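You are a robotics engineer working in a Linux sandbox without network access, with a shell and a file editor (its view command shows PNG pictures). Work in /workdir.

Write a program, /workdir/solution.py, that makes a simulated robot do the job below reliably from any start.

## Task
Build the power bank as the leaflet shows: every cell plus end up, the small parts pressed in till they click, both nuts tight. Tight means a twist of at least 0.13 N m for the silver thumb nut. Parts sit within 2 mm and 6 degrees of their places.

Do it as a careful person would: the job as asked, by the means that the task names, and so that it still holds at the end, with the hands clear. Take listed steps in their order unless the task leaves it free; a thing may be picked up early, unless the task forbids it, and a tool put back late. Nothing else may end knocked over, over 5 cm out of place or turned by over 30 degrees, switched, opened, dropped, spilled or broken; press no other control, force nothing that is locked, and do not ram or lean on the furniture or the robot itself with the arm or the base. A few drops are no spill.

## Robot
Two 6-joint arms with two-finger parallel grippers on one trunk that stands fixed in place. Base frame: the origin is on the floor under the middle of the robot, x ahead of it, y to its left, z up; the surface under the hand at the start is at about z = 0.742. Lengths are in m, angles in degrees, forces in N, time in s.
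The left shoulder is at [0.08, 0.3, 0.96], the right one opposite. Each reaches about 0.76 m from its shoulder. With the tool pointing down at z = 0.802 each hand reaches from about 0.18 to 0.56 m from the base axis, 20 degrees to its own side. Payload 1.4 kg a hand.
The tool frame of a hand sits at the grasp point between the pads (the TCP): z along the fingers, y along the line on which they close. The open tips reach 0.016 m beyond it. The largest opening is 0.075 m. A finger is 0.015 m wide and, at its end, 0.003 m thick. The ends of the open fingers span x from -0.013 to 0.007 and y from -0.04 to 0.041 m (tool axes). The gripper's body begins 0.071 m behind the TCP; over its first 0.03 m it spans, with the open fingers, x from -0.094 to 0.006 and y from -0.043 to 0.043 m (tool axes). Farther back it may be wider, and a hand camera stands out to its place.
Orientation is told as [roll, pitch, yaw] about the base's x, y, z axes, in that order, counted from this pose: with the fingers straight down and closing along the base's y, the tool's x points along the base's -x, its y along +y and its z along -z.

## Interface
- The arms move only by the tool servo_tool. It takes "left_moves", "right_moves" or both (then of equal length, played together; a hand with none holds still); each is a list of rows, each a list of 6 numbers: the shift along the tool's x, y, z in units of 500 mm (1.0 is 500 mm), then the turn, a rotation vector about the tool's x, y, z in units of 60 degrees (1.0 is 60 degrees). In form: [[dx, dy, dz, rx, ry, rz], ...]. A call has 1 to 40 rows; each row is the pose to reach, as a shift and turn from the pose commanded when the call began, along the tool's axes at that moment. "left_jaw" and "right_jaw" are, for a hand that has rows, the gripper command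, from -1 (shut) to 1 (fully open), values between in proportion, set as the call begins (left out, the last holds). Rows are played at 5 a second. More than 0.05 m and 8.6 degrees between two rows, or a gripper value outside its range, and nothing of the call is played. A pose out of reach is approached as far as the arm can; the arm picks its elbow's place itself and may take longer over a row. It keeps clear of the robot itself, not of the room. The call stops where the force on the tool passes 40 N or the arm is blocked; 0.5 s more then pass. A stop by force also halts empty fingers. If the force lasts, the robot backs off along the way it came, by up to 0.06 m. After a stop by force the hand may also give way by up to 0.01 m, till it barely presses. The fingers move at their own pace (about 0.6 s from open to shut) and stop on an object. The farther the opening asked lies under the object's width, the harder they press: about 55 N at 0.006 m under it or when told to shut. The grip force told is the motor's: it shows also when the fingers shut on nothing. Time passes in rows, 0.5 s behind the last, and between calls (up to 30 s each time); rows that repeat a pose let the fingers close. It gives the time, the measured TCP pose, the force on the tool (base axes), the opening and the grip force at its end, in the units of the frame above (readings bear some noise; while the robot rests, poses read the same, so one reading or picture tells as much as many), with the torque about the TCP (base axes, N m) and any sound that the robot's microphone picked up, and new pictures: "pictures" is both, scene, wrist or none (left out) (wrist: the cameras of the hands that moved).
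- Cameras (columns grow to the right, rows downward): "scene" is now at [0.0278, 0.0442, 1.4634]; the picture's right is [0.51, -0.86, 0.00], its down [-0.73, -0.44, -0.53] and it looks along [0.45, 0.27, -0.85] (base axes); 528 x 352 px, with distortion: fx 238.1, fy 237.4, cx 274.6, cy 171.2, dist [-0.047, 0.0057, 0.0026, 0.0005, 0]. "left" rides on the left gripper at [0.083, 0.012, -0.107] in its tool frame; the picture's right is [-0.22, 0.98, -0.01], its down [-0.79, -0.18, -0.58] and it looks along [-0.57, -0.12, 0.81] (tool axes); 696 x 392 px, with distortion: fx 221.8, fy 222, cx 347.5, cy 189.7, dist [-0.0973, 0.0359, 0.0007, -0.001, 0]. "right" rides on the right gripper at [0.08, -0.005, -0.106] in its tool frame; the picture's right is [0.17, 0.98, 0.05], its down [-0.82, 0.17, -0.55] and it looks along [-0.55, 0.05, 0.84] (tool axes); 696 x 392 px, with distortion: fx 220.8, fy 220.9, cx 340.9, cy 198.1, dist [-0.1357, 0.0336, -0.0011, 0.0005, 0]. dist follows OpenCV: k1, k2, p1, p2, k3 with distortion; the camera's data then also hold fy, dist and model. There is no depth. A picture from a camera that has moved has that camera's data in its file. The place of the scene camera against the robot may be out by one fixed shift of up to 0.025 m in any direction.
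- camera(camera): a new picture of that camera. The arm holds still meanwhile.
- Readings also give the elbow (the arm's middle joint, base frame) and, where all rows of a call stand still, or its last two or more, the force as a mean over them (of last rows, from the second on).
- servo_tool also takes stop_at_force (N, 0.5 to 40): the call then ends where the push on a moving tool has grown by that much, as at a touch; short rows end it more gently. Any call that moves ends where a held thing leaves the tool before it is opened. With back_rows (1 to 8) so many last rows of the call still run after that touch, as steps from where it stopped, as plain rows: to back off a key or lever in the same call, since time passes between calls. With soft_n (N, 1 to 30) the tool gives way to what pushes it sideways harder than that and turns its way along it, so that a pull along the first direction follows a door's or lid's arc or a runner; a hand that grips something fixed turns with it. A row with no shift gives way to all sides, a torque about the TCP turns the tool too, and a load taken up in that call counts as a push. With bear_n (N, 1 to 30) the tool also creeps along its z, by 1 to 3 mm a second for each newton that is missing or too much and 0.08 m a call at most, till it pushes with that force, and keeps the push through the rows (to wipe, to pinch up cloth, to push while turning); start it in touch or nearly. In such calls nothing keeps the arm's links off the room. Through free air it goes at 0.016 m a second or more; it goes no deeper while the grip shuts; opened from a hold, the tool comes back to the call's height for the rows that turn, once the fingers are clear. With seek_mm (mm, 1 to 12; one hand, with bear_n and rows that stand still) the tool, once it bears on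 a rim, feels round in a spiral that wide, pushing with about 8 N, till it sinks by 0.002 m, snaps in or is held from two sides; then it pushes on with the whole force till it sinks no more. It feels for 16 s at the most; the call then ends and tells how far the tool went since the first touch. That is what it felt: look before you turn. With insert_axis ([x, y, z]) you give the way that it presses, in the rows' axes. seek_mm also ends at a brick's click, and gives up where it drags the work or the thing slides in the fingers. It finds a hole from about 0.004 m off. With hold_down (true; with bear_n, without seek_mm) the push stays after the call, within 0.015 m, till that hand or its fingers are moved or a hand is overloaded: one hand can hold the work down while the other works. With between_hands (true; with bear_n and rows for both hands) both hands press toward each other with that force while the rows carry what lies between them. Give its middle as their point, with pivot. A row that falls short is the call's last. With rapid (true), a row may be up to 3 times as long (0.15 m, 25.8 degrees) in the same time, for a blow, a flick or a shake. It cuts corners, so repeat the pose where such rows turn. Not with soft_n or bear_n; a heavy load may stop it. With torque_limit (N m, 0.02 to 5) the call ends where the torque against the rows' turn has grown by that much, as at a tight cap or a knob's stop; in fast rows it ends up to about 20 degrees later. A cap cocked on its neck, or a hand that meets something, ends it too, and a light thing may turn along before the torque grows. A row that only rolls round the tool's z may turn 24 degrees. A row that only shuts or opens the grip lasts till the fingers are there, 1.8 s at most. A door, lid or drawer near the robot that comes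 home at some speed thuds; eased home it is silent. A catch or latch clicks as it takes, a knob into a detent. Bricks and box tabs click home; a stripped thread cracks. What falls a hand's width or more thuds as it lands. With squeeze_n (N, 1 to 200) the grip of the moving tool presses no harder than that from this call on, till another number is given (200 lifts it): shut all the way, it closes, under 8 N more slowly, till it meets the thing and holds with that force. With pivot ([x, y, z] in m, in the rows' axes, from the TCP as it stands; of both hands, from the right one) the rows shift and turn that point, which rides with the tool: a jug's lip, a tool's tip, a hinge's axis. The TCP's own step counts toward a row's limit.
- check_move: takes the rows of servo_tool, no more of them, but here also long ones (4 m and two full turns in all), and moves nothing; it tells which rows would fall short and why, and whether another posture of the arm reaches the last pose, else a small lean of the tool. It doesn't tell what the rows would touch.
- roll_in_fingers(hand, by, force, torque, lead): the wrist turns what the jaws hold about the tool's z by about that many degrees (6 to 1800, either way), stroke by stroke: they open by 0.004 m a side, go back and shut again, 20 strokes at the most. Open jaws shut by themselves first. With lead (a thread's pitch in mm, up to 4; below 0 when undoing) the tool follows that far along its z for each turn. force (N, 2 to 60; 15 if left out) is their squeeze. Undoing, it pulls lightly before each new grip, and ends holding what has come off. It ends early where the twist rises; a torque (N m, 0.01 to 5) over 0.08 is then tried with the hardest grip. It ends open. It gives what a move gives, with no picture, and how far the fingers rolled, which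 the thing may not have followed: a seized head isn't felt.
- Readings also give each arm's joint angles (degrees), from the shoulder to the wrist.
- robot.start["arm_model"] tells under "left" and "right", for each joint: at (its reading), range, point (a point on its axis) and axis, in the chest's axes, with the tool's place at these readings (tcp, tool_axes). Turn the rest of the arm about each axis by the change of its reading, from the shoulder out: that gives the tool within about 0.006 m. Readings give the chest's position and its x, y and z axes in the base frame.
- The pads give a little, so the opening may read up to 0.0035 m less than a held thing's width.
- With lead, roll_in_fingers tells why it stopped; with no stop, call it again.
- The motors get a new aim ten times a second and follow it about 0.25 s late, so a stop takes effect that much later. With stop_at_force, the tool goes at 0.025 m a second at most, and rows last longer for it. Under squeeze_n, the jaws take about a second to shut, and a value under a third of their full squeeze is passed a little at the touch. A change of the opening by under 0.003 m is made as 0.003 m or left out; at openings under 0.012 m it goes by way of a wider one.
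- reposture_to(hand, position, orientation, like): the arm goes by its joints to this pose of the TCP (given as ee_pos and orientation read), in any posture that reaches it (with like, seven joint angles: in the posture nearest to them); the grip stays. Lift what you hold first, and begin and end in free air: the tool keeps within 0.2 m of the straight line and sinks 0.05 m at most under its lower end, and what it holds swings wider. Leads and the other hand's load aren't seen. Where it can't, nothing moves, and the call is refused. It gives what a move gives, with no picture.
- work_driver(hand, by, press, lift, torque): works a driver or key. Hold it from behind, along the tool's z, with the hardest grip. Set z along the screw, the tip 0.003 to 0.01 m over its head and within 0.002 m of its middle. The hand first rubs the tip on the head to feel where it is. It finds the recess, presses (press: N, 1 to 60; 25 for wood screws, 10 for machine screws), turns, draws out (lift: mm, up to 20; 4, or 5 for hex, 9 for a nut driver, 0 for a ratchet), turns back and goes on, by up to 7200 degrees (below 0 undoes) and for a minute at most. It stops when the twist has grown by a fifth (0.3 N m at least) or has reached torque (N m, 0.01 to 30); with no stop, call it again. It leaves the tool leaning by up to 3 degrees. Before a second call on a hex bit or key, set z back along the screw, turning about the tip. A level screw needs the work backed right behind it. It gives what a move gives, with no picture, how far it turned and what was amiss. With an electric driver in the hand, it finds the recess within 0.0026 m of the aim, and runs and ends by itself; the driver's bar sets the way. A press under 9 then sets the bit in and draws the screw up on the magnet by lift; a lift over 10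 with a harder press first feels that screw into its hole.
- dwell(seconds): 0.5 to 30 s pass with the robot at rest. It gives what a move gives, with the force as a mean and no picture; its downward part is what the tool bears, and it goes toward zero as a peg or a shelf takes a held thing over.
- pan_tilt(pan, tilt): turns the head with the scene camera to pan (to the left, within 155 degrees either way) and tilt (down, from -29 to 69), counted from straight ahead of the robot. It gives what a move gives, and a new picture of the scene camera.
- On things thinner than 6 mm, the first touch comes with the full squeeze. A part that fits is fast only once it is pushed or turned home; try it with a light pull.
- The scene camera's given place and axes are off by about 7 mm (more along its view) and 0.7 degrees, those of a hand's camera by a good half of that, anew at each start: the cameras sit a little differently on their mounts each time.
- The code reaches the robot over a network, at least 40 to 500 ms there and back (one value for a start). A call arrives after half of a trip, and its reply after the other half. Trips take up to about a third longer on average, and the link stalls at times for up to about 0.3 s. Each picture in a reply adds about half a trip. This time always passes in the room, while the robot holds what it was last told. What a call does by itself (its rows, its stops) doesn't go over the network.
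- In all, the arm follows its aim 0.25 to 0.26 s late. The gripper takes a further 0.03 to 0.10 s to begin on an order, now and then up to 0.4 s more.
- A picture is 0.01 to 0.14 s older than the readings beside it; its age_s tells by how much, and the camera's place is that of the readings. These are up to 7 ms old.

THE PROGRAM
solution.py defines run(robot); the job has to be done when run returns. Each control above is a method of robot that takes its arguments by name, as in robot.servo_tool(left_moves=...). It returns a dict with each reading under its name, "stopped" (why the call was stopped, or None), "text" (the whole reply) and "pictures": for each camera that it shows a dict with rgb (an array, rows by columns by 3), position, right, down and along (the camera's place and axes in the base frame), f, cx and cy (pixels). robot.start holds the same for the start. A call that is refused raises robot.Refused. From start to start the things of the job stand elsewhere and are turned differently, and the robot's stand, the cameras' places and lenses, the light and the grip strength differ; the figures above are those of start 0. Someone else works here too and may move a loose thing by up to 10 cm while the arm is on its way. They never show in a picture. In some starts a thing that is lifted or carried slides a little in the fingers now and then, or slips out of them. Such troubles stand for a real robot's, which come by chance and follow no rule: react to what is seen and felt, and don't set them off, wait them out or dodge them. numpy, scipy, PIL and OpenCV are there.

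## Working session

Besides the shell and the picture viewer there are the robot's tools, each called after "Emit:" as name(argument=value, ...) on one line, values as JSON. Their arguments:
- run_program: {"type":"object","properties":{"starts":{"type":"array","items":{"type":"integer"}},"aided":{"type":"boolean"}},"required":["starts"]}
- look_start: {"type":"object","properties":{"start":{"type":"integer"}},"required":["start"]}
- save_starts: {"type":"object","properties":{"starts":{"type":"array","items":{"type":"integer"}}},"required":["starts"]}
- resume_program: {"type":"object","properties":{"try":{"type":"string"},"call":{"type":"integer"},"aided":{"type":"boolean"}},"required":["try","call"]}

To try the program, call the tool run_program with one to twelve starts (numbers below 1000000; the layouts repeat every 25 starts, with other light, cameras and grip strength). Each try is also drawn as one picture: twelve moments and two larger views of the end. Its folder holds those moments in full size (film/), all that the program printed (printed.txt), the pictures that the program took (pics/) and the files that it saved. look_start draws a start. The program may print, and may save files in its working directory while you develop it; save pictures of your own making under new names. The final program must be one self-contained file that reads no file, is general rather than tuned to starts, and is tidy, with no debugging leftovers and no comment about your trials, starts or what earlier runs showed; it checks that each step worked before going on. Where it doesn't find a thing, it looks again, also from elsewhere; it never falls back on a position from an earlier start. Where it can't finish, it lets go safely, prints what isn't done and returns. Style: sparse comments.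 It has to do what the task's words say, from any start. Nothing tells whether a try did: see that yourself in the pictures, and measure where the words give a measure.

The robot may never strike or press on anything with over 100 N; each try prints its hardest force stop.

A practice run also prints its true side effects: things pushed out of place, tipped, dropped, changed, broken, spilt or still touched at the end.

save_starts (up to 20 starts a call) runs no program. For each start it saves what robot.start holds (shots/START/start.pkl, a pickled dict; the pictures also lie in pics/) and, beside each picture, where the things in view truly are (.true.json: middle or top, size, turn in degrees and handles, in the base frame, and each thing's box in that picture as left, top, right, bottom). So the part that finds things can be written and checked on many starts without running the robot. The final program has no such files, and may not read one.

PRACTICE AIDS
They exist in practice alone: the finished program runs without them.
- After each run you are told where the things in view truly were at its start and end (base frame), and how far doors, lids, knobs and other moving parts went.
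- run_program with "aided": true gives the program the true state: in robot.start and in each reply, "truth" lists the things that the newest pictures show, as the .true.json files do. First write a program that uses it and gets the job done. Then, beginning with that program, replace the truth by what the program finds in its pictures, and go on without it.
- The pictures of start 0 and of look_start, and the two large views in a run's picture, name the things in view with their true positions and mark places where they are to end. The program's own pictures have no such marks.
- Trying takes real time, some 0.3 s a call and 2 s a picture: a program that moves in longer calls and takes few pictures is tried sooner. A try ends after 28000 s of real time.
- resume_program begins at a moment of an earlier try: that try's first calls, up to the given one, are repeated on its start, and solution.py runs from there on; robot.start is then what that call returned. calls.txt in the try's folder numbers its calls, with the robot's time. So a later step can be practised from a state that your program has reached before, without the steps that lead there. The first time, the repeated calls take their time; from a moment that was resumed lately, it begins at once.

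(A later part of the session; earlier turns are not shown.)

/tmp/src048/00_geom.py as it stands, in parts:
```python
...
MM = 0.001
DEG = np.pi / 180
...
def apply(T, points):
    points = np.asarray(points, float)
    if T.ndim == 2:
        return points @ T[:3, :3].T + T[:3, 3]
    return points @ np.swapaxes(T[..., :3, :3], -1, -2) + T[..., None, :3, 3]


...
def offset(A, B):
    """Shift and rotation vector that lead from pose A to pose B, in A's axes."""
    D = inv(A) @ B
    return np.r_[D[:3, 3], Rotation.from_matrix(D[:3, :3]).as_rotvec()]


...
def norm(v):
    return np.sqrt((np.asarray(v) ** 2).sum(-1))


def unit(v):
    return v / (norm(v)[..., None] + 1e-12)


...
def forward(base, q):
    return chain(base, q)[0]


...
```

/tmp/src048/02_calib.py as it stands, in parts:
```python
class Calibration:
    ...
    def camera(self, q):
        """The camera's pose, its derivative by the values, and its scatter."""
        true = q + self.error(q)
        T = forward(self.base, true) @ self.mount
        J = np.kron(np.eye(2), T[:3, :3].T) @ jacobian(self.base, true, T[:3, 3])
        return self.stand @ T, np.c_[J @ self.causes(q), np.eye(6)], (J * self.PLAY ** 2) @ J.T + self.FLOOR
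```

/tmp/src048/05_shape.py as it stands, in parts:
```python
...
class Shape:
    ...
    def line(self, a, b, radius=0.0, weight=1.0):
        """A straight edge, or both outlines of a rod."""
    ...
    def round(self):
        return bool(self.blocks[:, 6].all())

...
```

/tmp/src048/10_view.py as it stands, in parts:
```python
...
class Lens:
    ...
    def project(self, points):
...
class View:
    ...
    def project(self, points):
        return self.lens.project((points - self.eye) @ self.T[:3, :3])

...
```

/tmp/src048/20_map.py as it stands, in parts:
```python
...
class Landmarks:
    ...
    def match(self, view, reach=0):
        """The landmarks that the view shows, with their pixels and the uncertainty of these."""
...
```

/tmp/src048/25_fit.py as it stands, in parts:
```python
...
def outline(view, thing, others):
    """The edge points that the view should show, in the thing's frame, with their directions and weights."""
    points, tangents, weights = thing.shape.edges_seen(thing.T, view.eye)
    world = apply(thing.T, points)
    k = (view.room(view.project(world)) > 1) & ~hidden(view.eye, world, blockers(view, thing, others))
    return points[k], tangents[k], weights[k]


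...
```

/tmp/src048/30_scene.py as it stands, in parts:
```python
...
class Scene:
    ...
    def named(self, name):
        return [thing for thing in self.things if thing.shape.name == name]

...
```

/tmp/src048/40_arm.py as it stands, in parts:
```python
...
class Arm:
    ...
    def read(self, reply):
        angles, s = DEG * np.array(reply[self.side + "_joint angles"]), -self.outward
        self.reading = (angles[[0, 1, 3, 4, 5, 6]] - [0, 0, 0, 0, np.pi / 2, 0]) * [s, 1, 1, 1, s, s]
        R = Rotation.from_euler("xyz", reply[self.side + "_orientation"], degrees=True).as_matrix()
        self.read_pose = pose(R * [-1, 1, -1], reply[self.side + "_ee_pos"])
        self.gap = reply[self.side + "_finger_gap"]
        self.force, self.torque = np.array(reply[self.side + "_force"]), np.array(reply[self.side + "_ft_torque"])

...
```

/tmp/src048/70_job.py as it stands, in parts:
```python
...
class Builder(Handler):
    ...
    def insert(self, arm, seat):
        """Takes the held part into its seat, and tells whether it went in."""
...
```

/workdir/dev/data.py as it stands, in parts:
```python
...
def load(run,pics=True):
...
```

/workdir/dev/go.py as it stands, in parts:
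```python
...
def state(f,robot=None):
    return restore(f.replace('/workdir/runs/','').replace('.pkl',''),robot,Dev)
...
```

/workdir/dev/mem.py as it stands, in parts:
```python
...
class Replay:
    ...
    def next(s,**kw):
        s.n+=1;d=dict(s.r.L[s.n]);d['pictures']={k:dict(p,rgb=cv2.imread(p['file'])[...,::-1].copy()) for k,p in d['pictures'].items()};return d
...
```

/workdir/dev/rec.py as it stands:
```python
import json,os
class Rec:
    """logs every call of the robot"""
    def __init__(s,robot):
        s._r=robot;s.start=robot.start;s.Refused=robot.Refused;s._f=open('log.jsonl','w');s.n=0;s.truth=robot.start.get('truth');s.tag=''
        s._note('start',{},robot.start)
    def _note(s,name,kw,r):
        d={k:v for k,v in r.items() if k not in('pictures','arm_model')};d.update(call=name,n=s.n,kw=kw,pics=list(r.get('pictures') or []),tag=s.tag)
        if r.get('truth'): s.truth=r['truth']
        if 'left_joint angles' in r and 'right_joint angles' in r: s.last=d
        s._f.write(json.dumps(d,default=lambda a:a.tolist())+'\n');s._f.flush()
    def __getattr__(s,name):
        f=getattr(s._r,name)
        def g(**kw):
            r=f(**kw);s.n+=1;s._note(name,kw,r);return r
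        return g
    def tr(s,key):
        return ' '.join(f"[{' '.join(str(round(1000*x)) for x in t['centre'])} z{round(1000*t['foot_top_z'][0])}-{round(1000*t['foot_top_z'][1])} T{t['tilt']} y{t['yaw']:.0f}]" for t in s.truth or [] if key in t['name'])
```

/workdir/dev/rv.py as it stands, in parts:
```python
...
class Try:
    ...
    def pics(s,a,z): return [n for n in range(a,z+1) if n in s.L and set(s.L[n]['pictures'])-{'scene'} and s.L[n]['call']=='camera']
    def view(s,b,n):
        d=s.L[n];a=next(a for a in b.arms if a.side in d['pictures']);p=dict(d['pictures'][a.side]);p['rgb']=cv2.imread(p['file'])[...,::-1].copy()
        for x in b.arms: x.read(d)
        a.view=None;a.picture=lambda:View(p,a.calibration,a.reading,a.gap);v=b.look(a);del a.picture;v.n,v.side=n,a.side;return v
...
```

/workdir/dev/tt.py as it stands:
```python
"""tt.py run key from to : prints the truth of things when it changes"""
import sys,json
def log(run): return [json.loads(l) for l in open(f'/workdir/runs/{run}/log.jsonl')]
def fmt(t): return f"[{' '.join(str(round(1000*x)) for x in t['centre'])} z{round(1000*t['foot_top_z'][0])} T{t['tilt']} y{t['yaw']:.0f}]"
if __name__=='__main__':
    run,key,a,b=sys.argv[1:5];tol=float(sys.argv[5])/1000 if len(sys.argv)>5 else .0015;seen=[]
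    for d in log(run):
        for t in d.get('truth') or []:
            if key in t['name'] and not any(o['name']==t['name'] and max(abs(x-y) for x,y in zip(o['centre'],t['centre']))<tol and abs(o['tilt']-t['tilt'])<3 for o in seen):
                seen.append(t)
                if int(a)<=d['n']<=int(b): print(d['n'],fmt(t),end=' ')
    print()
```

```bash
cd /workdir; dev/r <<'E'
t=Try('048.209')
for a0,z in ((1037,1055),(1080,1092),(1180,1190)):
  for n in t.pics(a0,z):
    b=t.state(n);b.focus=b.scene.named('top plate')[0]
    v=t.view(b,n);a=next(a for a in b.arms if a.side==v.side)
    e,G,play=a.calibration.camera(v.q)
    dq=np.linalg.solve(G[:,:6],offset(e,v.T))/DEG
    print(n,a.side,round(v.support),(offset(e,v.T)/np.repeat([MM,DEG],3)).round(1),((v.T-e)[:3,3]/MM).round(1),dq.round(1),(v.q/DEG).round())
print(t.L[1255].keys())
for n in range(1251,1270):
    d=t.L[n];print(n,d['call'],d['right_force'],d['right_ft_torque'],d['right_joint angles'],[ (k,p.get('age_s')) for k,p in d['pictures'].items()])
E
```

```text
1037 right 340 [-1.1 -0.9  0.9 -0.1  0.1 -0.1] [ 1.2 -0.5 -1.1] [-0.1  0.2 -0.  -0.2 -0.1 -0.2] [36. 42. 71. 20.  2.  2.]
1041 left 96 [-0.2 -0.2  2.  -0.1  0.3 -0.1] [1.7 0.9 0.3] [ 0.2 -0.1  0.1 -0.1 -0.  -0.1] [-43.  69.  36.  63. -69. -74.]
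1043 left 78 [-0.4 -0.   0.4  0.   0.  -0.1] [ 0.5 -0.1  0.1] [ 0.   0.1 -0.2  0.   0.   0. ] [-43.  70.  34.  64. -70. -74.]
1045 left 59 [-0.4  0.2  1.9  0.   0.3 -0.2] [1.7 0.6 0.6] [ 0.2 -0.1  0.  -0.1  0.  -0.1] [-43.  71.  35.  64. -70. -74.]
1047 left 81 [-0.6  0.5  1.  -0.1  0.1 -0.2] [ 1.  -0.   0.7] [ 0.1 -0.  -0.1 -0.1 -0.  -0. ] [-44.  70.  35.  64. -70. -75.]
1049 left 65 [-0.8  0.7 -0.2 -0.1  0.1 -0.3] [ 0.1 -0.8  0.7] [-0.1 -0.1  0.1 -0.2 -0.  -0.1] [-43.  70.  36.  63. -70. -75.]
1051 left 80 [-0.8  0.2  0.5  0.   0.  -0.1] [ 0.8 -0.4  0.4] [ 0.1  0.2 -0.4  0.1  0.1  0.1] [-43.  71.  33.  65. -70. -75.]
1053 left 57 [-1.1  1.1  1.9 -0.1  0.3 -0.3] [1.9 0.  1.5] [ 0.1 -0.1 -0.2 -0.  -0.  -0.1] [-43.  71.  34.  65. -70. -75.]
1085 left 60 [-0.2  0.   1.5 -0.1  0.2 -0.1] [1.3 0.7 0.4] [ 0.1 -0.1  0.2 -0.2 -0.  -0.1] [-43.  71.  36.  62. -70. -74.]
1087 left 62 [-0.5  0.6  0.8 -0.1  0.2 -0.3] [ 0.8 -0.1  0.8] [ 0.  -0.2  0.3 -0.2 -0.1 -0.2] [-43.  69.  38.  62. -70. -74.]
1089 left 63 [-0.4  0.3  0.3 -0.1  0.1 -0.2] [ 0.4 -0.2  0.4] [ 0.  -0.1  0.2 -0.2 -0.  -0.1] [-43.  70.  36.  62. -70. -74.]
1186 left 75 [ 0.7  0.7  1.4 -0.2  0.1 -0. ] [1.3 0.5 1.1] [ 0.1 -0.1 -0.1 -0.1  0.1  0.1] [-37.  40. 106. -27. -35. -15.]
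dict_keys(['stopped', 'text', 'time', 'left_ee_pos', 'left_orientation', 'left_force', 'left_ft_torque', 'left_finger_gap', 'left_gripper_force', 'left_joint angles', 'left_elbow', 'right_ee_pos', 'right_orientation', 'right_force', 'right_ft_torque', 'right_finger_gap', 'right_gripper_force', 'right_joint angles', 'right_elbow', "right joints allow a turn about the tool's z of", 'chest position', 'chest axes', 'head pan, tilt', 'stops so far', 'truth', 'call', 'n', 'kw', 'pics', 'tag', 'left_mean force', 'right_mean force', 'pictures'])
1251 camera [3.1, 2.6, -1.9] [-0.03, -0.04, 0.02] [29.0, 41.1, 0.0, 67.3, 42.3, 94.9, 11.2] [('right', 0.025)]
1252 servo_tool [0.3, 0.8, -1.1] [0.02, -0.06, 0.03] [28.9, 41.1, 0.0, 67.3, 42.3, 95.0, 11.2] []
1253 servo_tool [-0.4, 1.0, -2.3] [0.04, -0.06, -0.02] [29.0, 41.0, 0.0, 65.9, 43.7, 95.0, 11.2] []
1254 servo_tool [-7.5, -3.4, -1.4] [0.01, -0.05, -0.04] [27.5, 57.5, 0.0, 33.6, 76.7, 75.5, -84.0] []
1255 servo_tool [-4.2, -2.8, -0.1] [-0.02, -0.04, 0.0] [27.4, 61.9, 0.0, 28.0, 80.2, 74.9, -86.7] []
1256 camera [-4.2, -2.8, -0.1] [-0.02, -0.04, 0.0] [27.4, 61.9, 0.0, 28.0, 80.2, 74.9, -86.7] [('right', 0.032)]
1257 servo_tool [0.3, 1.0, -0.7] [0.15, -0.45, -0.04] [26.2, 69.3, 0.0, 16.4, 80.7, 75.2, -86.8] []
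1258 camera [0.3, 1.0, -0.7] [0.15, -0.45, -0.04] [26.2, 69.3, 0.0, 16.4, 80.7, 75.2, -86.8] [('right', 0.038)]
1259 servo_tool [-0.2, -0.4, -0.2] [0.24, -0.42, 0.05] [26.4, 67.5, 0.0, 20.2, 80.8, 75.9, -86.8] []
1260 camera [-0.2, -0.4, -0.2] [0.24, -0.42, 0.05] [26.4, 67.5, 0.0, 20.2, 80.8, 75.9, -86.8] [('right', 0.041)]
1261 servo_tool [3.1, 1.8, 0.8] [0.17, -0.33, -0.06] [26.2, 66.9, 0.0, 23.6, 80.8, 75.2, -86.8] []
1262 camera [3.1, 1.8, 0.8] [0.17, -0.33, -0.06] [26.2, 66.9, 0.0, 23.6, 80.8, 75.2, -86.8] [('right', 0.045)]
1263 servo_tool [-6.9, -4.1, -0.7] [0.26, -0.44, -0.02] [27.1, 65.9, 0.0, 25.6, 80.8, 74.9, -86.8] []
1264 camera [-6.9, -4.1, -0.7] [0.26, -0.44, -0.02] [27.1, 65.9, 0.0, 25.6, 80.8, 74.9, -86.8] [('right', 0.042)]
1265 servo_tool [-0.4, 1.5, -0.1] [0.18, -0.39, 0.03] [27.5, 65.3, 0.0, 26.8, 80.8, 75.1, -86.7] []
1266 camera [-0.4, 1.5, -0.1] [0.18, -0.39, 0.03] [27.5, 65.3, 0.0, 26.8, 80.8, 75.1, -86.7] [('right', 0.039)]
1267 servo_tool [-5.5, -2.8, -1.8] [0.24, -0.5, -0.03] [26.9, 66.4, 0.0, 24.4, 80.9, 75.7, -86.6] []
1268 camera [-5.5, -2.8, -1.8] [0.24, -0.5, -0.03] [26.9, 66.4, 0.0, 24.4, 80.9, 75.7, -86.6] [('right', 0.023)]
1269 servo_tool [1.2, -2.0, 0.7] [0.04, -0.09, 0.07] [27.7, 63.6, 0.0, 29.4, 78.5, 107.5, 82.3] []
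```

```bash
cd /workdir; grep -n "def " dev/go.py dev/env.py dev/tools.py 2>/dev/null | head -40; dev/r <<'E'
t=Try('048.209');b=t.state(1251)
ims=[]
for n in 1251,1256:
  v=t.view(b,n);a=b.arms[1];e=a.calibration.camera(v.q)[0]
  im=cv2.resize(v.rgb[...,::-1],None,fx=2,fy=2,interpolation=cv2.INTER_CUBIC)
  for T,c in ((v.T,(0,255,0)),(e,(0,0,255))):
    v.T=T
    for th in b.scene.things:
        p=apply(th.T,outline(v,th,b.scene.things)[0])
        for u,w in v.project(p)*2+.5: cv2.circle(im,(int(u),int(w)),0,c,-1)
    if c[1]:
      k,uv,_=b.scene.landmarks.match(v,0)
      for u,w in uv*2: cv2.circle(im,(int(u),int(w)),3,(255,0,255),1)
  ims.append(im[:560])
out(ims)
E
```

```text
dev/go.py:5:def key(r): return [*r['left_joint angles'],*r['right_joint angles'],r['time']/100]
dev/go.py:7:    def advance(s,seat):
dev/go.py:18:def state(f,robot=None):
dev/go.py:21:def run(robot,upto=18,more=99,job=None,cap=5200):
dev/go.py:29:            def once(*a): env.Seat=S;return b.seat
dev/env.py:4:def trace(*a): print(*a)
dev/env.py:9:def survey_views(run):
dev/env.py:15:def dense(s):
dev/env.py:33:def ortho(V,T,w,h,res,n=12,minc=0.4,gamma=1.0):
dev/env.py:42:def ticks(im,res,step=5):
dev/env.py:48:def sheet(ims,out,width=1500):
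dev/env.py:55:def lookat(v,c,w,h,res,gamma=0.7,im=None):
dev/env.py:60:    def pr(P):
dev/env.py:64:def show(v,things,others=(),px=240,gamma=0.7,w=None,c=None,aspect=0.8):
dev/env.py:70:def measure(pairs,others):
dev/env.py:89:def compare(sc,truth):
dev/env.py:102:def save(b,name):
dev/env.py:107:def restore(f,robot=None,cls=None):
dev/env.py:118:def snap(b,ts,ims,w=.13,px=300):
dev/env.py:121:def placed(b,run,calls=None):
```

View /workdir/v/a.png

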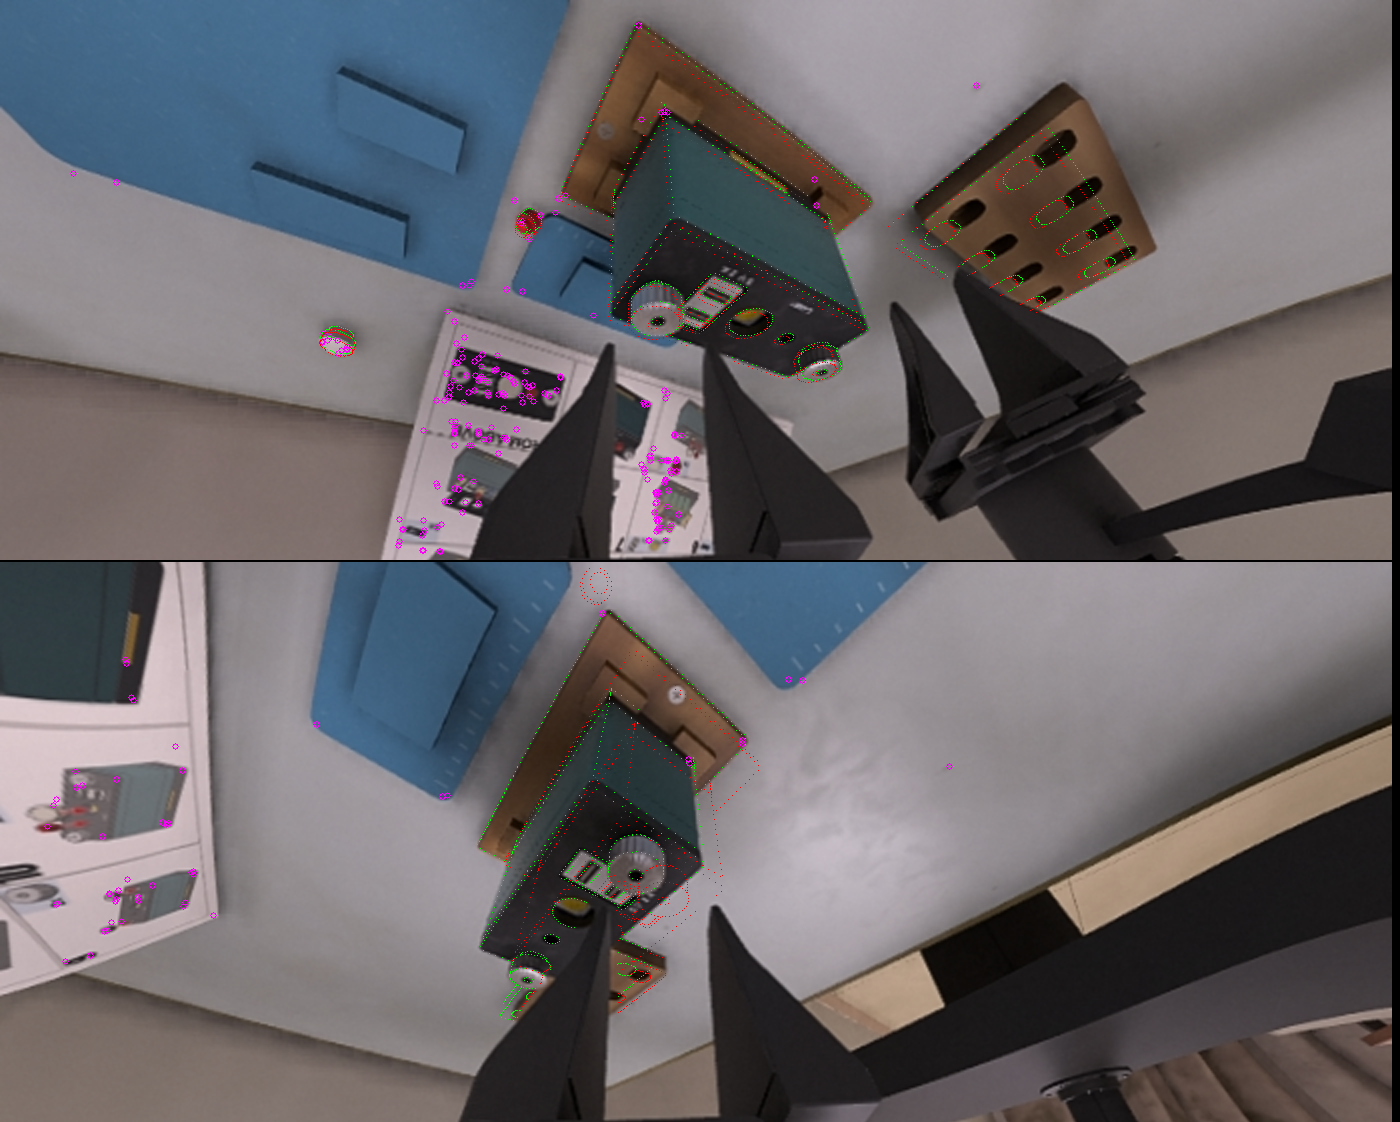

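```bash
cd /workdir; sed -n 60,172p src/00_geom.py; dev/r <<'E'
t=Try('048.209');b=t.state(1251)
import pickle
D=[]
for n in t.pics(0,2416):
    if 'right' not in t.L[n]['pictures']: continue
    q=np.array(t.L[n]['right_joint angles'])
    if D and min(norm(q-d[4]) for d in D)<7: continue
    v=t.view(b,n)
    if v.support>22: D.append((n,v.q,v.T,v.cov,q,v.support))
pickle.dump(D,open('/tmp/D209.pkl','wb'));print(len(D))
a=b.arms[1]
for n in 1251,1256:
    a.read(t.L[n]);print(offset(forward(a.base,a.reading),a.read_pose)/np.repeat([MM,DEG],3))
E
```

```text
def apply(T, points):
    points = np.asarray(points, float)
    if T.ndim == 2:
        return points @ T[:3, :3].T + T[:3, 3]
    return points @ np.swapaxes(T[..., :3, :3], -1, -2) + T[..., None, :3, 3]


def nudge(d):
    return pose(cv2.Rodrigues(np.asarray(d[3:6], float))[0], d[:3])


def offset(A, B):
    """Shift and rotation vector that lead from pose A to pose B, in A's axes."""
    D = inv(A) @ B
    return np.r_[D[:3, 3], Rotation.from_matrix(D[:3, :3]).as_rotvec()]


def about(point, R):
    return pose(R, point - R @ point)


def skew(v):
    S = np.zeros(v.shape[:-1] + (3, 3))
    S[..., 2, 1], S[..., 0, 2], S[..., 1, 0] = v[..., 0], v[..., 1], v[..., 2]
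    return S - np.swapaxes(S, -1, -2)


def norm(v):
    return np.sqrt((np.asarray(v) ** 2).sum(-1))


def unit(v):
    return v / (norm(v)[..., None] + 1e-12)


def adjoint(T):
    R = T[:3, :3]
    return np.block([[R, skew(T[:3, 3]) @ R], [0 * R, R]])


def wrap(angle, period=2 * np.pi):
    return (angle + period / 2) % period - period / 2


def heading(T):
    return np.arctan2(T[1, 0], T[0, 0])


def tool_axes(yaw, tilt, roll=0.0):
    """Fingers down, leaned by tilt away from the camera towards the direction yaw."""
    return rot(2, yaw) @ rot(0, roll) @ rot(1, np.pi - np.asarray(tilt))


# ---------------------------------------------------------------- arm kinematics

UPPER, FORE, CRANK = 0.264, np.hypot(0.245, 0.06), np.arctan2(0.06, 0.245)
SHOULDER, WRIST = 0.02, 0.074
HAND = np.array([0.044, 0.0, 0.1663])


def chain(base, q):
    """Tool pose, and a point and the axis of every joint."""
    Z = rot(2, q[0])
    slopes = q[1], q[1] + q[2] - CRANK, q[1] + q[2] + q[3]
    points = [base, base + SHOULDER * Z[:, 0]]
    for length, slope in zip((UPPER, FORE, WRIST), slopes):
        points.append(points[-1] + length * (np.sin(slope) * Z[:, 0] + np.cos(slope) * UP))
    W = Z @ rot(1, slopes[2]) @ rot(0, q[4])
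    R = W @ rot(2, q[5])
    axes = [UP, Z[:, 1], Z[:, 1], Z[:, 1], W[:, 0], W[:, 2]]
    return pose(R, points[-1] + R @ HAND), np.array(points + points[-1:]), np.array(axes)


def forward(base, q):
    return chain(base, q)[0]


def jacobian(base, q, point=None):
    T, points, axes = chain(base, q)
    return np.c_[np.cross(axes, (T[:3, 3] if point is None else point) - points), axes].T


def inverse(base, T):
    """Joint angles for tool poses; out of reach, the elbow is straight."""
    R = T[..., :3, :3]
    W = T[..., :3, 3] - R @ HAND - base
    q1 = np.arctan2(W[..., 1], W[..., 0])
    M = rot(2, -q1) @ R
    q5 = -np.arcsin(np.clip(M[..., 1, 2], -1, 1))
    q6 = np.arctan2(M[..., 1, 0], M[..., 1, 1])
    slope = np.arctan2(M[..., 0, 2], M[..., 2, 2]) % (2 * np.pi)
    r = np.hypot(W[..., 0], W[..., 1]) - SHOULDER - WRIST * np.sin(slope)
    z = W[..., 2] - WRIST * np.cos(slope)
    c = (r * r + z * z - UPPER ** 2 - FORE ** 2) / (2 * UPPER * FORE)
    bend = np.arccos(np.clip(c, -1, 1))
    q2 = np.arctan2(r, z) - np.arctan2(FORE * np.sin(bend), UPPER + FORE * np.cos(bend))
    return np.stack([q1, q2, bend + CRANK, slope - q2 - bend - CRANK, q5, q6], -1)


def joint_room(q):
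    low, high = DEG * np.array([[-100, -60, 22, -88, -88, -118], [100, 118, 154, 88, 88, 118]])
    return (np.minimum(q - low, high - q) * [1, 1, 0.5, 1, 1, 1]).min(-1)


def gravity_torque(base, q):
    T, P, axes = chain(base, q)
    centres = np.array([(P[1] + P[2]) / 2, (P[2] + P[3]) / 2, P[4], P[4] + 0.03 * axes[5],
                        apply(T, [-0.035, 0, -0.09])])
    weights = -9.81 * np.array([1.47, 0.98, 0.47, 0.4, 0.7]) * (np.arange(1, 6) >= np.arange(6)[:, None])
    levers = weights @ centres - weights.sum(1)[:, None] * P
    return (np.cross(levers, UP) * axes).sum(1)
72
[-0.38  0.33 -0.29  0.02 -0.06 -0.06]
[ 0.16 -0.1  -0.34  0.06  0.05  0.08]
```

```bash
cd /workdir; dev/r <<'E'
t=Try('048.209');b=t.state(1251)
import pickle
from scipy.optimize import least_squares
D=pickle.load(open('/tmp/D209.pkl','rb'))
c=b.arms[1].calibration;v0=c.values.copy()
def res(x,raw=False):
    c.values=x;r=[]
    for n,q,T,cov,_,s in D:
        e,G,play=c.camera(q);o=offset(e,T)
        r.append(o if raw else np.linalg.solve(np.linalg.cholesky(cov+play),o))
    return r if raw else np.r_[np.concatenate(r),(x-c.prior)/c.spread]
r0=res(v0,True)
x=least_squares(res,v0,x_scale=c.spread).x
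print((v0[:18]/DEG).round(2),(v0[18:21]/MM).round(1));print((x[:18]/DEG).round(2),(x[18:21]/MM).round(1),x[21:]/DEG)
U=np.repeat([MM,DEG],3)
for d,a,r in zip(D,r0,res(x,True)):
    if norm(a[:3])>3*MM or norm(r[:3])>3*MM or abs(d[1][5])>1:print(d[0],round(d[5]),(d[1]/DEG).round(),(a/U).round(1),(r/U).round(1))
E
```

```text
[-3.72  0.72 -1.77  6.81 -0.52  1.63  0.    0.05  0.1  -0.06  0.38  0.3   0.    0.   -0.    0.26  0.06  0.09] [ 3.5 -0.2  7.9]
[-3.59  1.12 -1.75  6.97 -0.55  1.54  0.    0.03  0.09 -0.29  0.6   0.3  -0.   -0.   -0.    0.51  0.07  0.06] [4.2 0.4 8.1] [-0.28  0.36  0.21]
26 464 [-30.  11. 102.  61.   0.   0.] [ 2.   2.1  1.8  0.2 -0.3  0. ] [ 1.1  1.6  0.5  0.3 -0.4  0.1]
28 318 [-23.  24.  81.  46. -11. -19.] [-0.9  2.4  2.8 -0.4 -0.6  0.1] [-2.2  2.5  2.3 -0.6 -0.8  0.1]
30 166 [ -1.  48.  48.  70. -22. -60.] [2.8 0.6 2.9 0.4 0.6 0.1] [ 1.2  0.5  2.   0.3  0.3 -0.2]
32 241 [ 24.  35.  74.  72.   9. -85.] [-2.8 -1.   0.1  0.1 -0.4  0.1] [-2.5 -1.8 -1.6  0.4 -0.6  0.2]
34 124 [ 5. 23. 76. 80.  0. -0.] [ 0.7  2.3  3.1 -0.3 -0.3 -0.2] [-0.4  1.6  1.8 -0.2 -0.4 -0.1]
36 523 [22. 21. 92. 60.  7. 47.] [ 0.5  1.4  3.2 -0.1 -0.3  0.1] [-0.8  1.7  2.6  0.  -0.4  0.3]
38 540 [32. 43. 55. 79. 14. 84.] [ 0.3 -0.8  0.1 -0.  -0.2 -0.1] [-0.6 -0.1  0.1  0.1 -0.3  0.1]
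40 358 [47. 29. 72. 58. 15. 35.] [-0.3  0.3  3.8 -0.  -0.3  0. ] [-1.1  0.8  4.3 -0.2 -0.4  0.3]
44 178 [ 16.  16. 100.  38.  -4.  -9.] [-0.5  0.7  2.6 -0.1 -0.2 -0.1] [-1.7  0.9  2.5 -0.3 -0.4 -0.1]
47 319 [24. 41. 91.  3. 29. 39.] [-0.9  1.6  2.6 -0.3 -0.2  0.4] [-1.7  2.1  3.6 -0.3 -0.4  0.5]
52 111 [ 11.  54.  65.  22. -37. -14.] [ 6.6 -1.4  1.6  0.4  0.4  0.2] [ 5.2 -0.9  1.3  0.4  0.3  0. ]
60 44 [-15.  28. 113.  -2. -50. -77.] [-1.5  0.3  2.5 -0.   0.1  0.1] [-3.4  0.9  1.6  0.1 -0.1 -0.3]
63 96 [ 30.  20. 124. -10.  -5.  22.] [-2.8 -0.1 -0.6  0.1 -0.4  0.1] [-3.5  0.6 -0.3 -0.1 -0.4  0.2]
67 271 [ 34.  21. 133. -32.  -2. -34.] [-2.  -0.4 -3.6  0.  -0.2  0.1] [-3.6 -0.2 -4.   0.  -0.5  0.1]
71 116 [ 46.  43.  86.  -2. -16. -15.] [-3.   0.2 -1.5  0.1 -0.2 -0.2] [-4.5  0.5 -1.8  0.1 -0.4 -0.3]
73 98 [ 46.  44.  90.  -8. -16. -15.] [-2.3 -0.1 -1.6  0.2 -0.2 -0. ] [-3.9  0.3 -1.9  0.2 -0.3 -0.1]
78 206 [ 26.  45.  65.  24. -40. -40.] [ 1.6  0.6  2.6 -0.1  0.5 -0. ] [ 0.2  1.   1.9 -0.1  0.3 -0.2]
84 228 [ 26.  48.  60.  34. -33. -41.] [ 3.  -0.6  1.8  0.1  0.3  0.1] [ 1.5 -0.3  1.1  0.1  0.2 -0. ]
100 167 [ 26.  52.  64.  27. -33. -43.] [ 2.6  0.4  2.1  0.   0.4 -0. ] [ 1.   0.6  1.4  0.   0.2 -0.2]
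123 281 [46. 53. 62. 18.  6.  5.] [-2.9  0.3  0.2 -0.  -0.1 -0.1] [-4.4  0.5  0.4 -0.  -0.3 -0. ]
134 310 [ 28.  40.  72.  24. -21. -28.] [-1.9  0.3  0.3 -0.  -0.1 -0.2] [-3.4  0.6 -0.2 -0.  -0.3 -0.3]
155 272 [ 28.  45.  75.  20. -20. -28.] [-1.9  0.1  0.1  0.  -0.1 -0.1] [-3.4  0.4 -0.4 -0.  -0.2 -0.2]
186 142 [51. 53. 64. 11. -3. -5.] [-2.4 -0.1 -0.5  0.1 -0.  -0.2] [-4.   0.1 -0.6  0.1 -0.2 -0.2]
199 312 [ 25.  35.  82.  17. -25. -28.] [-1.5  0.8  1.1 -0.1  0.1 -0.3] [-2.9  1.2  0.5 -0.1 -0.1 -0.4]
210 236 [ 25.  39.  87.  10. -25. -29.] [-1.8  0.3 -0.2 -0.  -0.1 -0.1] [-3.3  0.7 -0.7 -0.  -0.3 -0.2]
244 58 [ 48.  65.  47.   4. -11.  -8.] [ 5.6 -0.9 -2.2  0.3  0.4  0.2] [ 3.9 -0.9 -2.5  0.4  0.2  0.2]
251 382 [ 23.  26. 106. -11. -18. -14.] [-1.7  0.6 -0.3 -0.1  0.1 -0.1] [-3.   1.1 -0.7 -0.1 -0.1 -0.1]
273 279 [ 24.  33. 106. -12. -18. -15.] [-1.6 -0.  -0.9 -0.   0.  -0. ] [-3.1  0.5 -1.2 -0.  -0.1 -0.1]
298 246 [ 12.  52.  54.  52. -13.  22.] [ 2.5 -3.5 -3.4  0.5  0.2 -0. ] [ 1.5 -3.  -3.1  0.3  0.2  0.1]
405 198 [ 17.  50.  56.  24.  -8. -26.] [ 5.1  0.  -0.2  0.1  0.4  0.3] [ 3.4  0.  -0.8  0.2  0.2  0.3]
467 152 [ 16.  48.  47.  28. -27. -51.] [ 7.3  1.9  2.9 -0.1  0.5  0.5] [5.9 1.9 1.8 0.1 0.3 0.4]
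498 117 [ 11.  57.  49.  46. -21.  10.] [ 4.9 -6.8 -3.6  0.7  0.2 -0. ] [ 3.6 -6.3 -3.4  0.5  0.3 -0. ]
541 186 [  9.  56.  39.  60. -30. -75.] [ 9.   1.2  9.1 -0.2  0.9  0.2] [ 7.5  1.1  7.9 -0.1  0.6 -0. ]
551 56 [  3.  49.  73.  27. -30. -83.] [-1.   1.6  2.3 -0.2  0.1 -0.2] [-2.5  1.6  0.8 -0.  -0.2 -0.4]
554 22 [  4.  56.  56.  49.  15. 100.] [-6.4 -1.7 -5.1  0.3  0.  -0.3] [-5.5 -1.1 -4.8  0.5  0.1  0.1]
561 175 [ 5. 60. 46. 44. -7.  9.] [ 5.3 -7.6 -5.4  0.7  0.3 -0.1] [ 4.  -7.3 -5.1  0.6  0.2 -0. ]
563 43 [  4.  52.  68.  16.  -2. -47.] [ 3.8  1.8  3.1 -0.2  0.5  0. ] [ 2.2  1.4  2.2 -0.   0.2 -0. ]
569 46 [  0.  65.  45.  59. -35. -86.] [5.6 1.  9.5 0.2 1.5 0.1] [ 3.8  0.9  8.2  0.3  1.2 -0.3]
600 120 [20. 51. 71. 48. 30. 81.] [ 1.   1.2  1.  -0.1 -0.2  0.4] [ 1.7  1.8  1.9 -0.  -0.2  0.9]
614 181 [ 28.  53.  57.  43. -23. -47.] [ 2.9  0.2  2.2  0.   0.4 -0. ] [ 1.3  0.2  1.5 -0.   0.1 -0.2]
673 154 [35. 54. 48. 51. 20. 43.] [ 2.5 -3.4 -4.7  0.4  0.2 -0.1] [ 1.9 -2.9 -3.7  0.3  0.1  0.1]
734 191 [33. 39. 72. 61. -1. 63.] [ 0.5  2.   3.6 -0.1 -0.2  0.2] [-0.   2.7  3.3 -0.  -0.1  0.5]
748 93 [34. 37. 82. 56.  7. 34.] [-2.3  1.2  2.   0.1 -0.4  0. ] [-3.7  1.4  1.3  0.3 -0.6  0.2]
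765 262 [ 28.  50.  46.  53. -24. -44.] [ 8.5 -0.9  6.1  0.1  0.9 -0.1] [ 6.9 -0.9  5.4  0.1  0.7 -0.2]
771 255 [ 26.  48.  51.  49. -26. -45.] [ 5.1 -0.6  3.8  0.2  0.7  0.2] [ 3.5 -0.5  3.1  0.2  0.5 -0. ]
893 44 [ 18.  65.  50.  24. -32. -40.] [12.1 -1.6  4.4  0.1  1.   0.4] [10.4 -1.6  3.8  0.1  0.8  0.2]
913 31 [ 62.  65.  44.  72.  28. 104.] [ 1.  -0.1  4.3 -0.2 -0.3  0.1] [ 0.7  0.4  5.  -0.1 -0.4  0.2]
915 25 [ 62.  66.  49.  66.  29. 105.] [ 0.5  0.2  2.  -0.  -0.3  0. ] [ 0.3  0.8  2.7  0.1 -0.4  0.1]
978 324 [36. 48. 63. 28.  1.  2.] [-2.4  0.6  0.3 -0.1 -0.  -0. ] [-3.8  0.9  0.4 -0.2 -0.2 -0. ]
983 309 [36. 46. 68. 23.  2.  2.] [-2.1  0.2  0.9 -0.2 -0.  -0.1] [-3.6  0.5  1.  -0.2 -0.2 -0.1]
1007 299 [36. 41. 82.  7.  3.  4.] [-2.6 -0.1  0.2 -0.1 -0.1 -0.1] [-4.1  0.3  0.3 -0.1 -0.3 -0.1]
1012 251 [ 37.  35.  96. -11.   4.   3.] [-1.7 -0.7 -0.7  0.  -0.   0. ] [-3.2 -0.3 -0.6  0.  -0.2  0. ]
1244 126 [29. 42. 72. 37.  5. 11.] [-1.   0.9  1.9 -0.2 -0.  -0.1] [-2.3  1.2  2.2 -0.4 -0.2  0. ]
1281 26 [ 28.  62.  29.  79. -15. -86.] [ 6.1  6.6 14.9 -0.1  1.  -0.1] [ 4.7  6.1 13.5  0.1  0.6 -0.4]
1335 261 [ 28.  53.  51.  56.  -7. -29.] [ 6.6 -0.5  1.5  0.   0.4 -0.3] [ 4.9 -0.6  1.2 -0.1  0.1 -0.4]
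1459 26 [ 26.  69.  18.  81. -16. -87.] [ 4.5  7.4 13.1 -0.7  1.6 -0.4] [ 3.1  6.8 11.6 -0.5  1.2 -0.6]
1588 237 [ 27.  48.  58.  54.  -6. -29.] [ 2.7  0.5  1.8  0.1  0.4 -0.2] [ 1.1  0.4  1.5 -0.1  0.1 -0.3]
```

```bash
cd /workdir; cat > /tmp/coll.py <<'E'
import sys;sys.path.insert(0,'/workdir/dev')
from rv import *
import pickle
for r in sys.argv[1:]:
    t=Try('048.'+r);b=t.state(1250);D=[]
    for n in t.pics(0,1300):
        side=next(iter(set(t.L[n]['pictures'])-{'scene'}))
        q=np.array(t.L[n][side+'_joint angles'])
        last=[d for d in D if d[6]==side][-1:]
        if last and norm(q-last[0][4])<5: continue
        a=next(a for a in b.arms if a.side==side);c=a.calibration;keep=c.values.copy(),c.cov.copy()
        v=t.view(b,n);c.values,c.cov=keep
        e,G,play=c.camera(v.q)
        if v.support>20: D.append((n,v.q,v.T,v.cov,q,v.support,side,e,G))
    pickle.dump((D,{a.side:a.calibration for a in b.arms}),open(f'/tmp/C{r}.pkl','wb'));print(r,len(D))
E
(python /tmp/coll.py 209 211 213 & python /tmp/coll.py 214 222 223; wait)
dev/r <<'E'
import pickle,matplotlib;matplotlib.use('Agg');import matplotlib.pyplot as P
E
```

```text
209 152
211 146
213 121
214 150
222 173
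223 177Traceback (most recent call last):
  File "/tmp/r_21342.py", line 3, in <module>
    import pickle,matplotlib;matplotlib.use('Agg');import matplotlib.pyplot as P
    ^^^^^^^^^^^^^^^^^^^^^^^^
ModuleNotFoundError: No module named 'matplotlib'
```

```bash
cd /workdir; dev/r <<'E'
import pickle
ims=[]
for r in '209 211 213 214 222 223'.split():
    D,C=pickle.load(open(f'/tmp/C{r}.pkl','rb'))
    for side in 'left','right':
        im=np.full((240,340,3),255,np.uint8);cv2.line(im,(0,120),(340,120),(200,200,200))
        for z in (-10,10):cv2.line(im,(0,120+6*z),(340,120+6*z),(230,230,230))
        for n,q,T,cov,_,s,sd,e,G in D:
            if sd!=side:continue
            rad=unit((e[:3,3]-C[sd].base)*[1,1,0]);d=(T-e)[:3,3]/MM
            lat=d@np.cross(UP,rad)
            col=cv2.applyColorMap(np.uint8([[np.clip(128+q[0]/DEG*2,0,255)]]),cv2.COLORMAP_JET)[0,0].tolist()
            cv2.circle(im,(int(q[2]/DEG*2.3),int(120-6*lat)),2,col,-1)
        cv2.putText(im,r+side,(2,11),0,.4,(0,0,0));ims.append(im)
out(ims)
E
```

```text
(no output)
```

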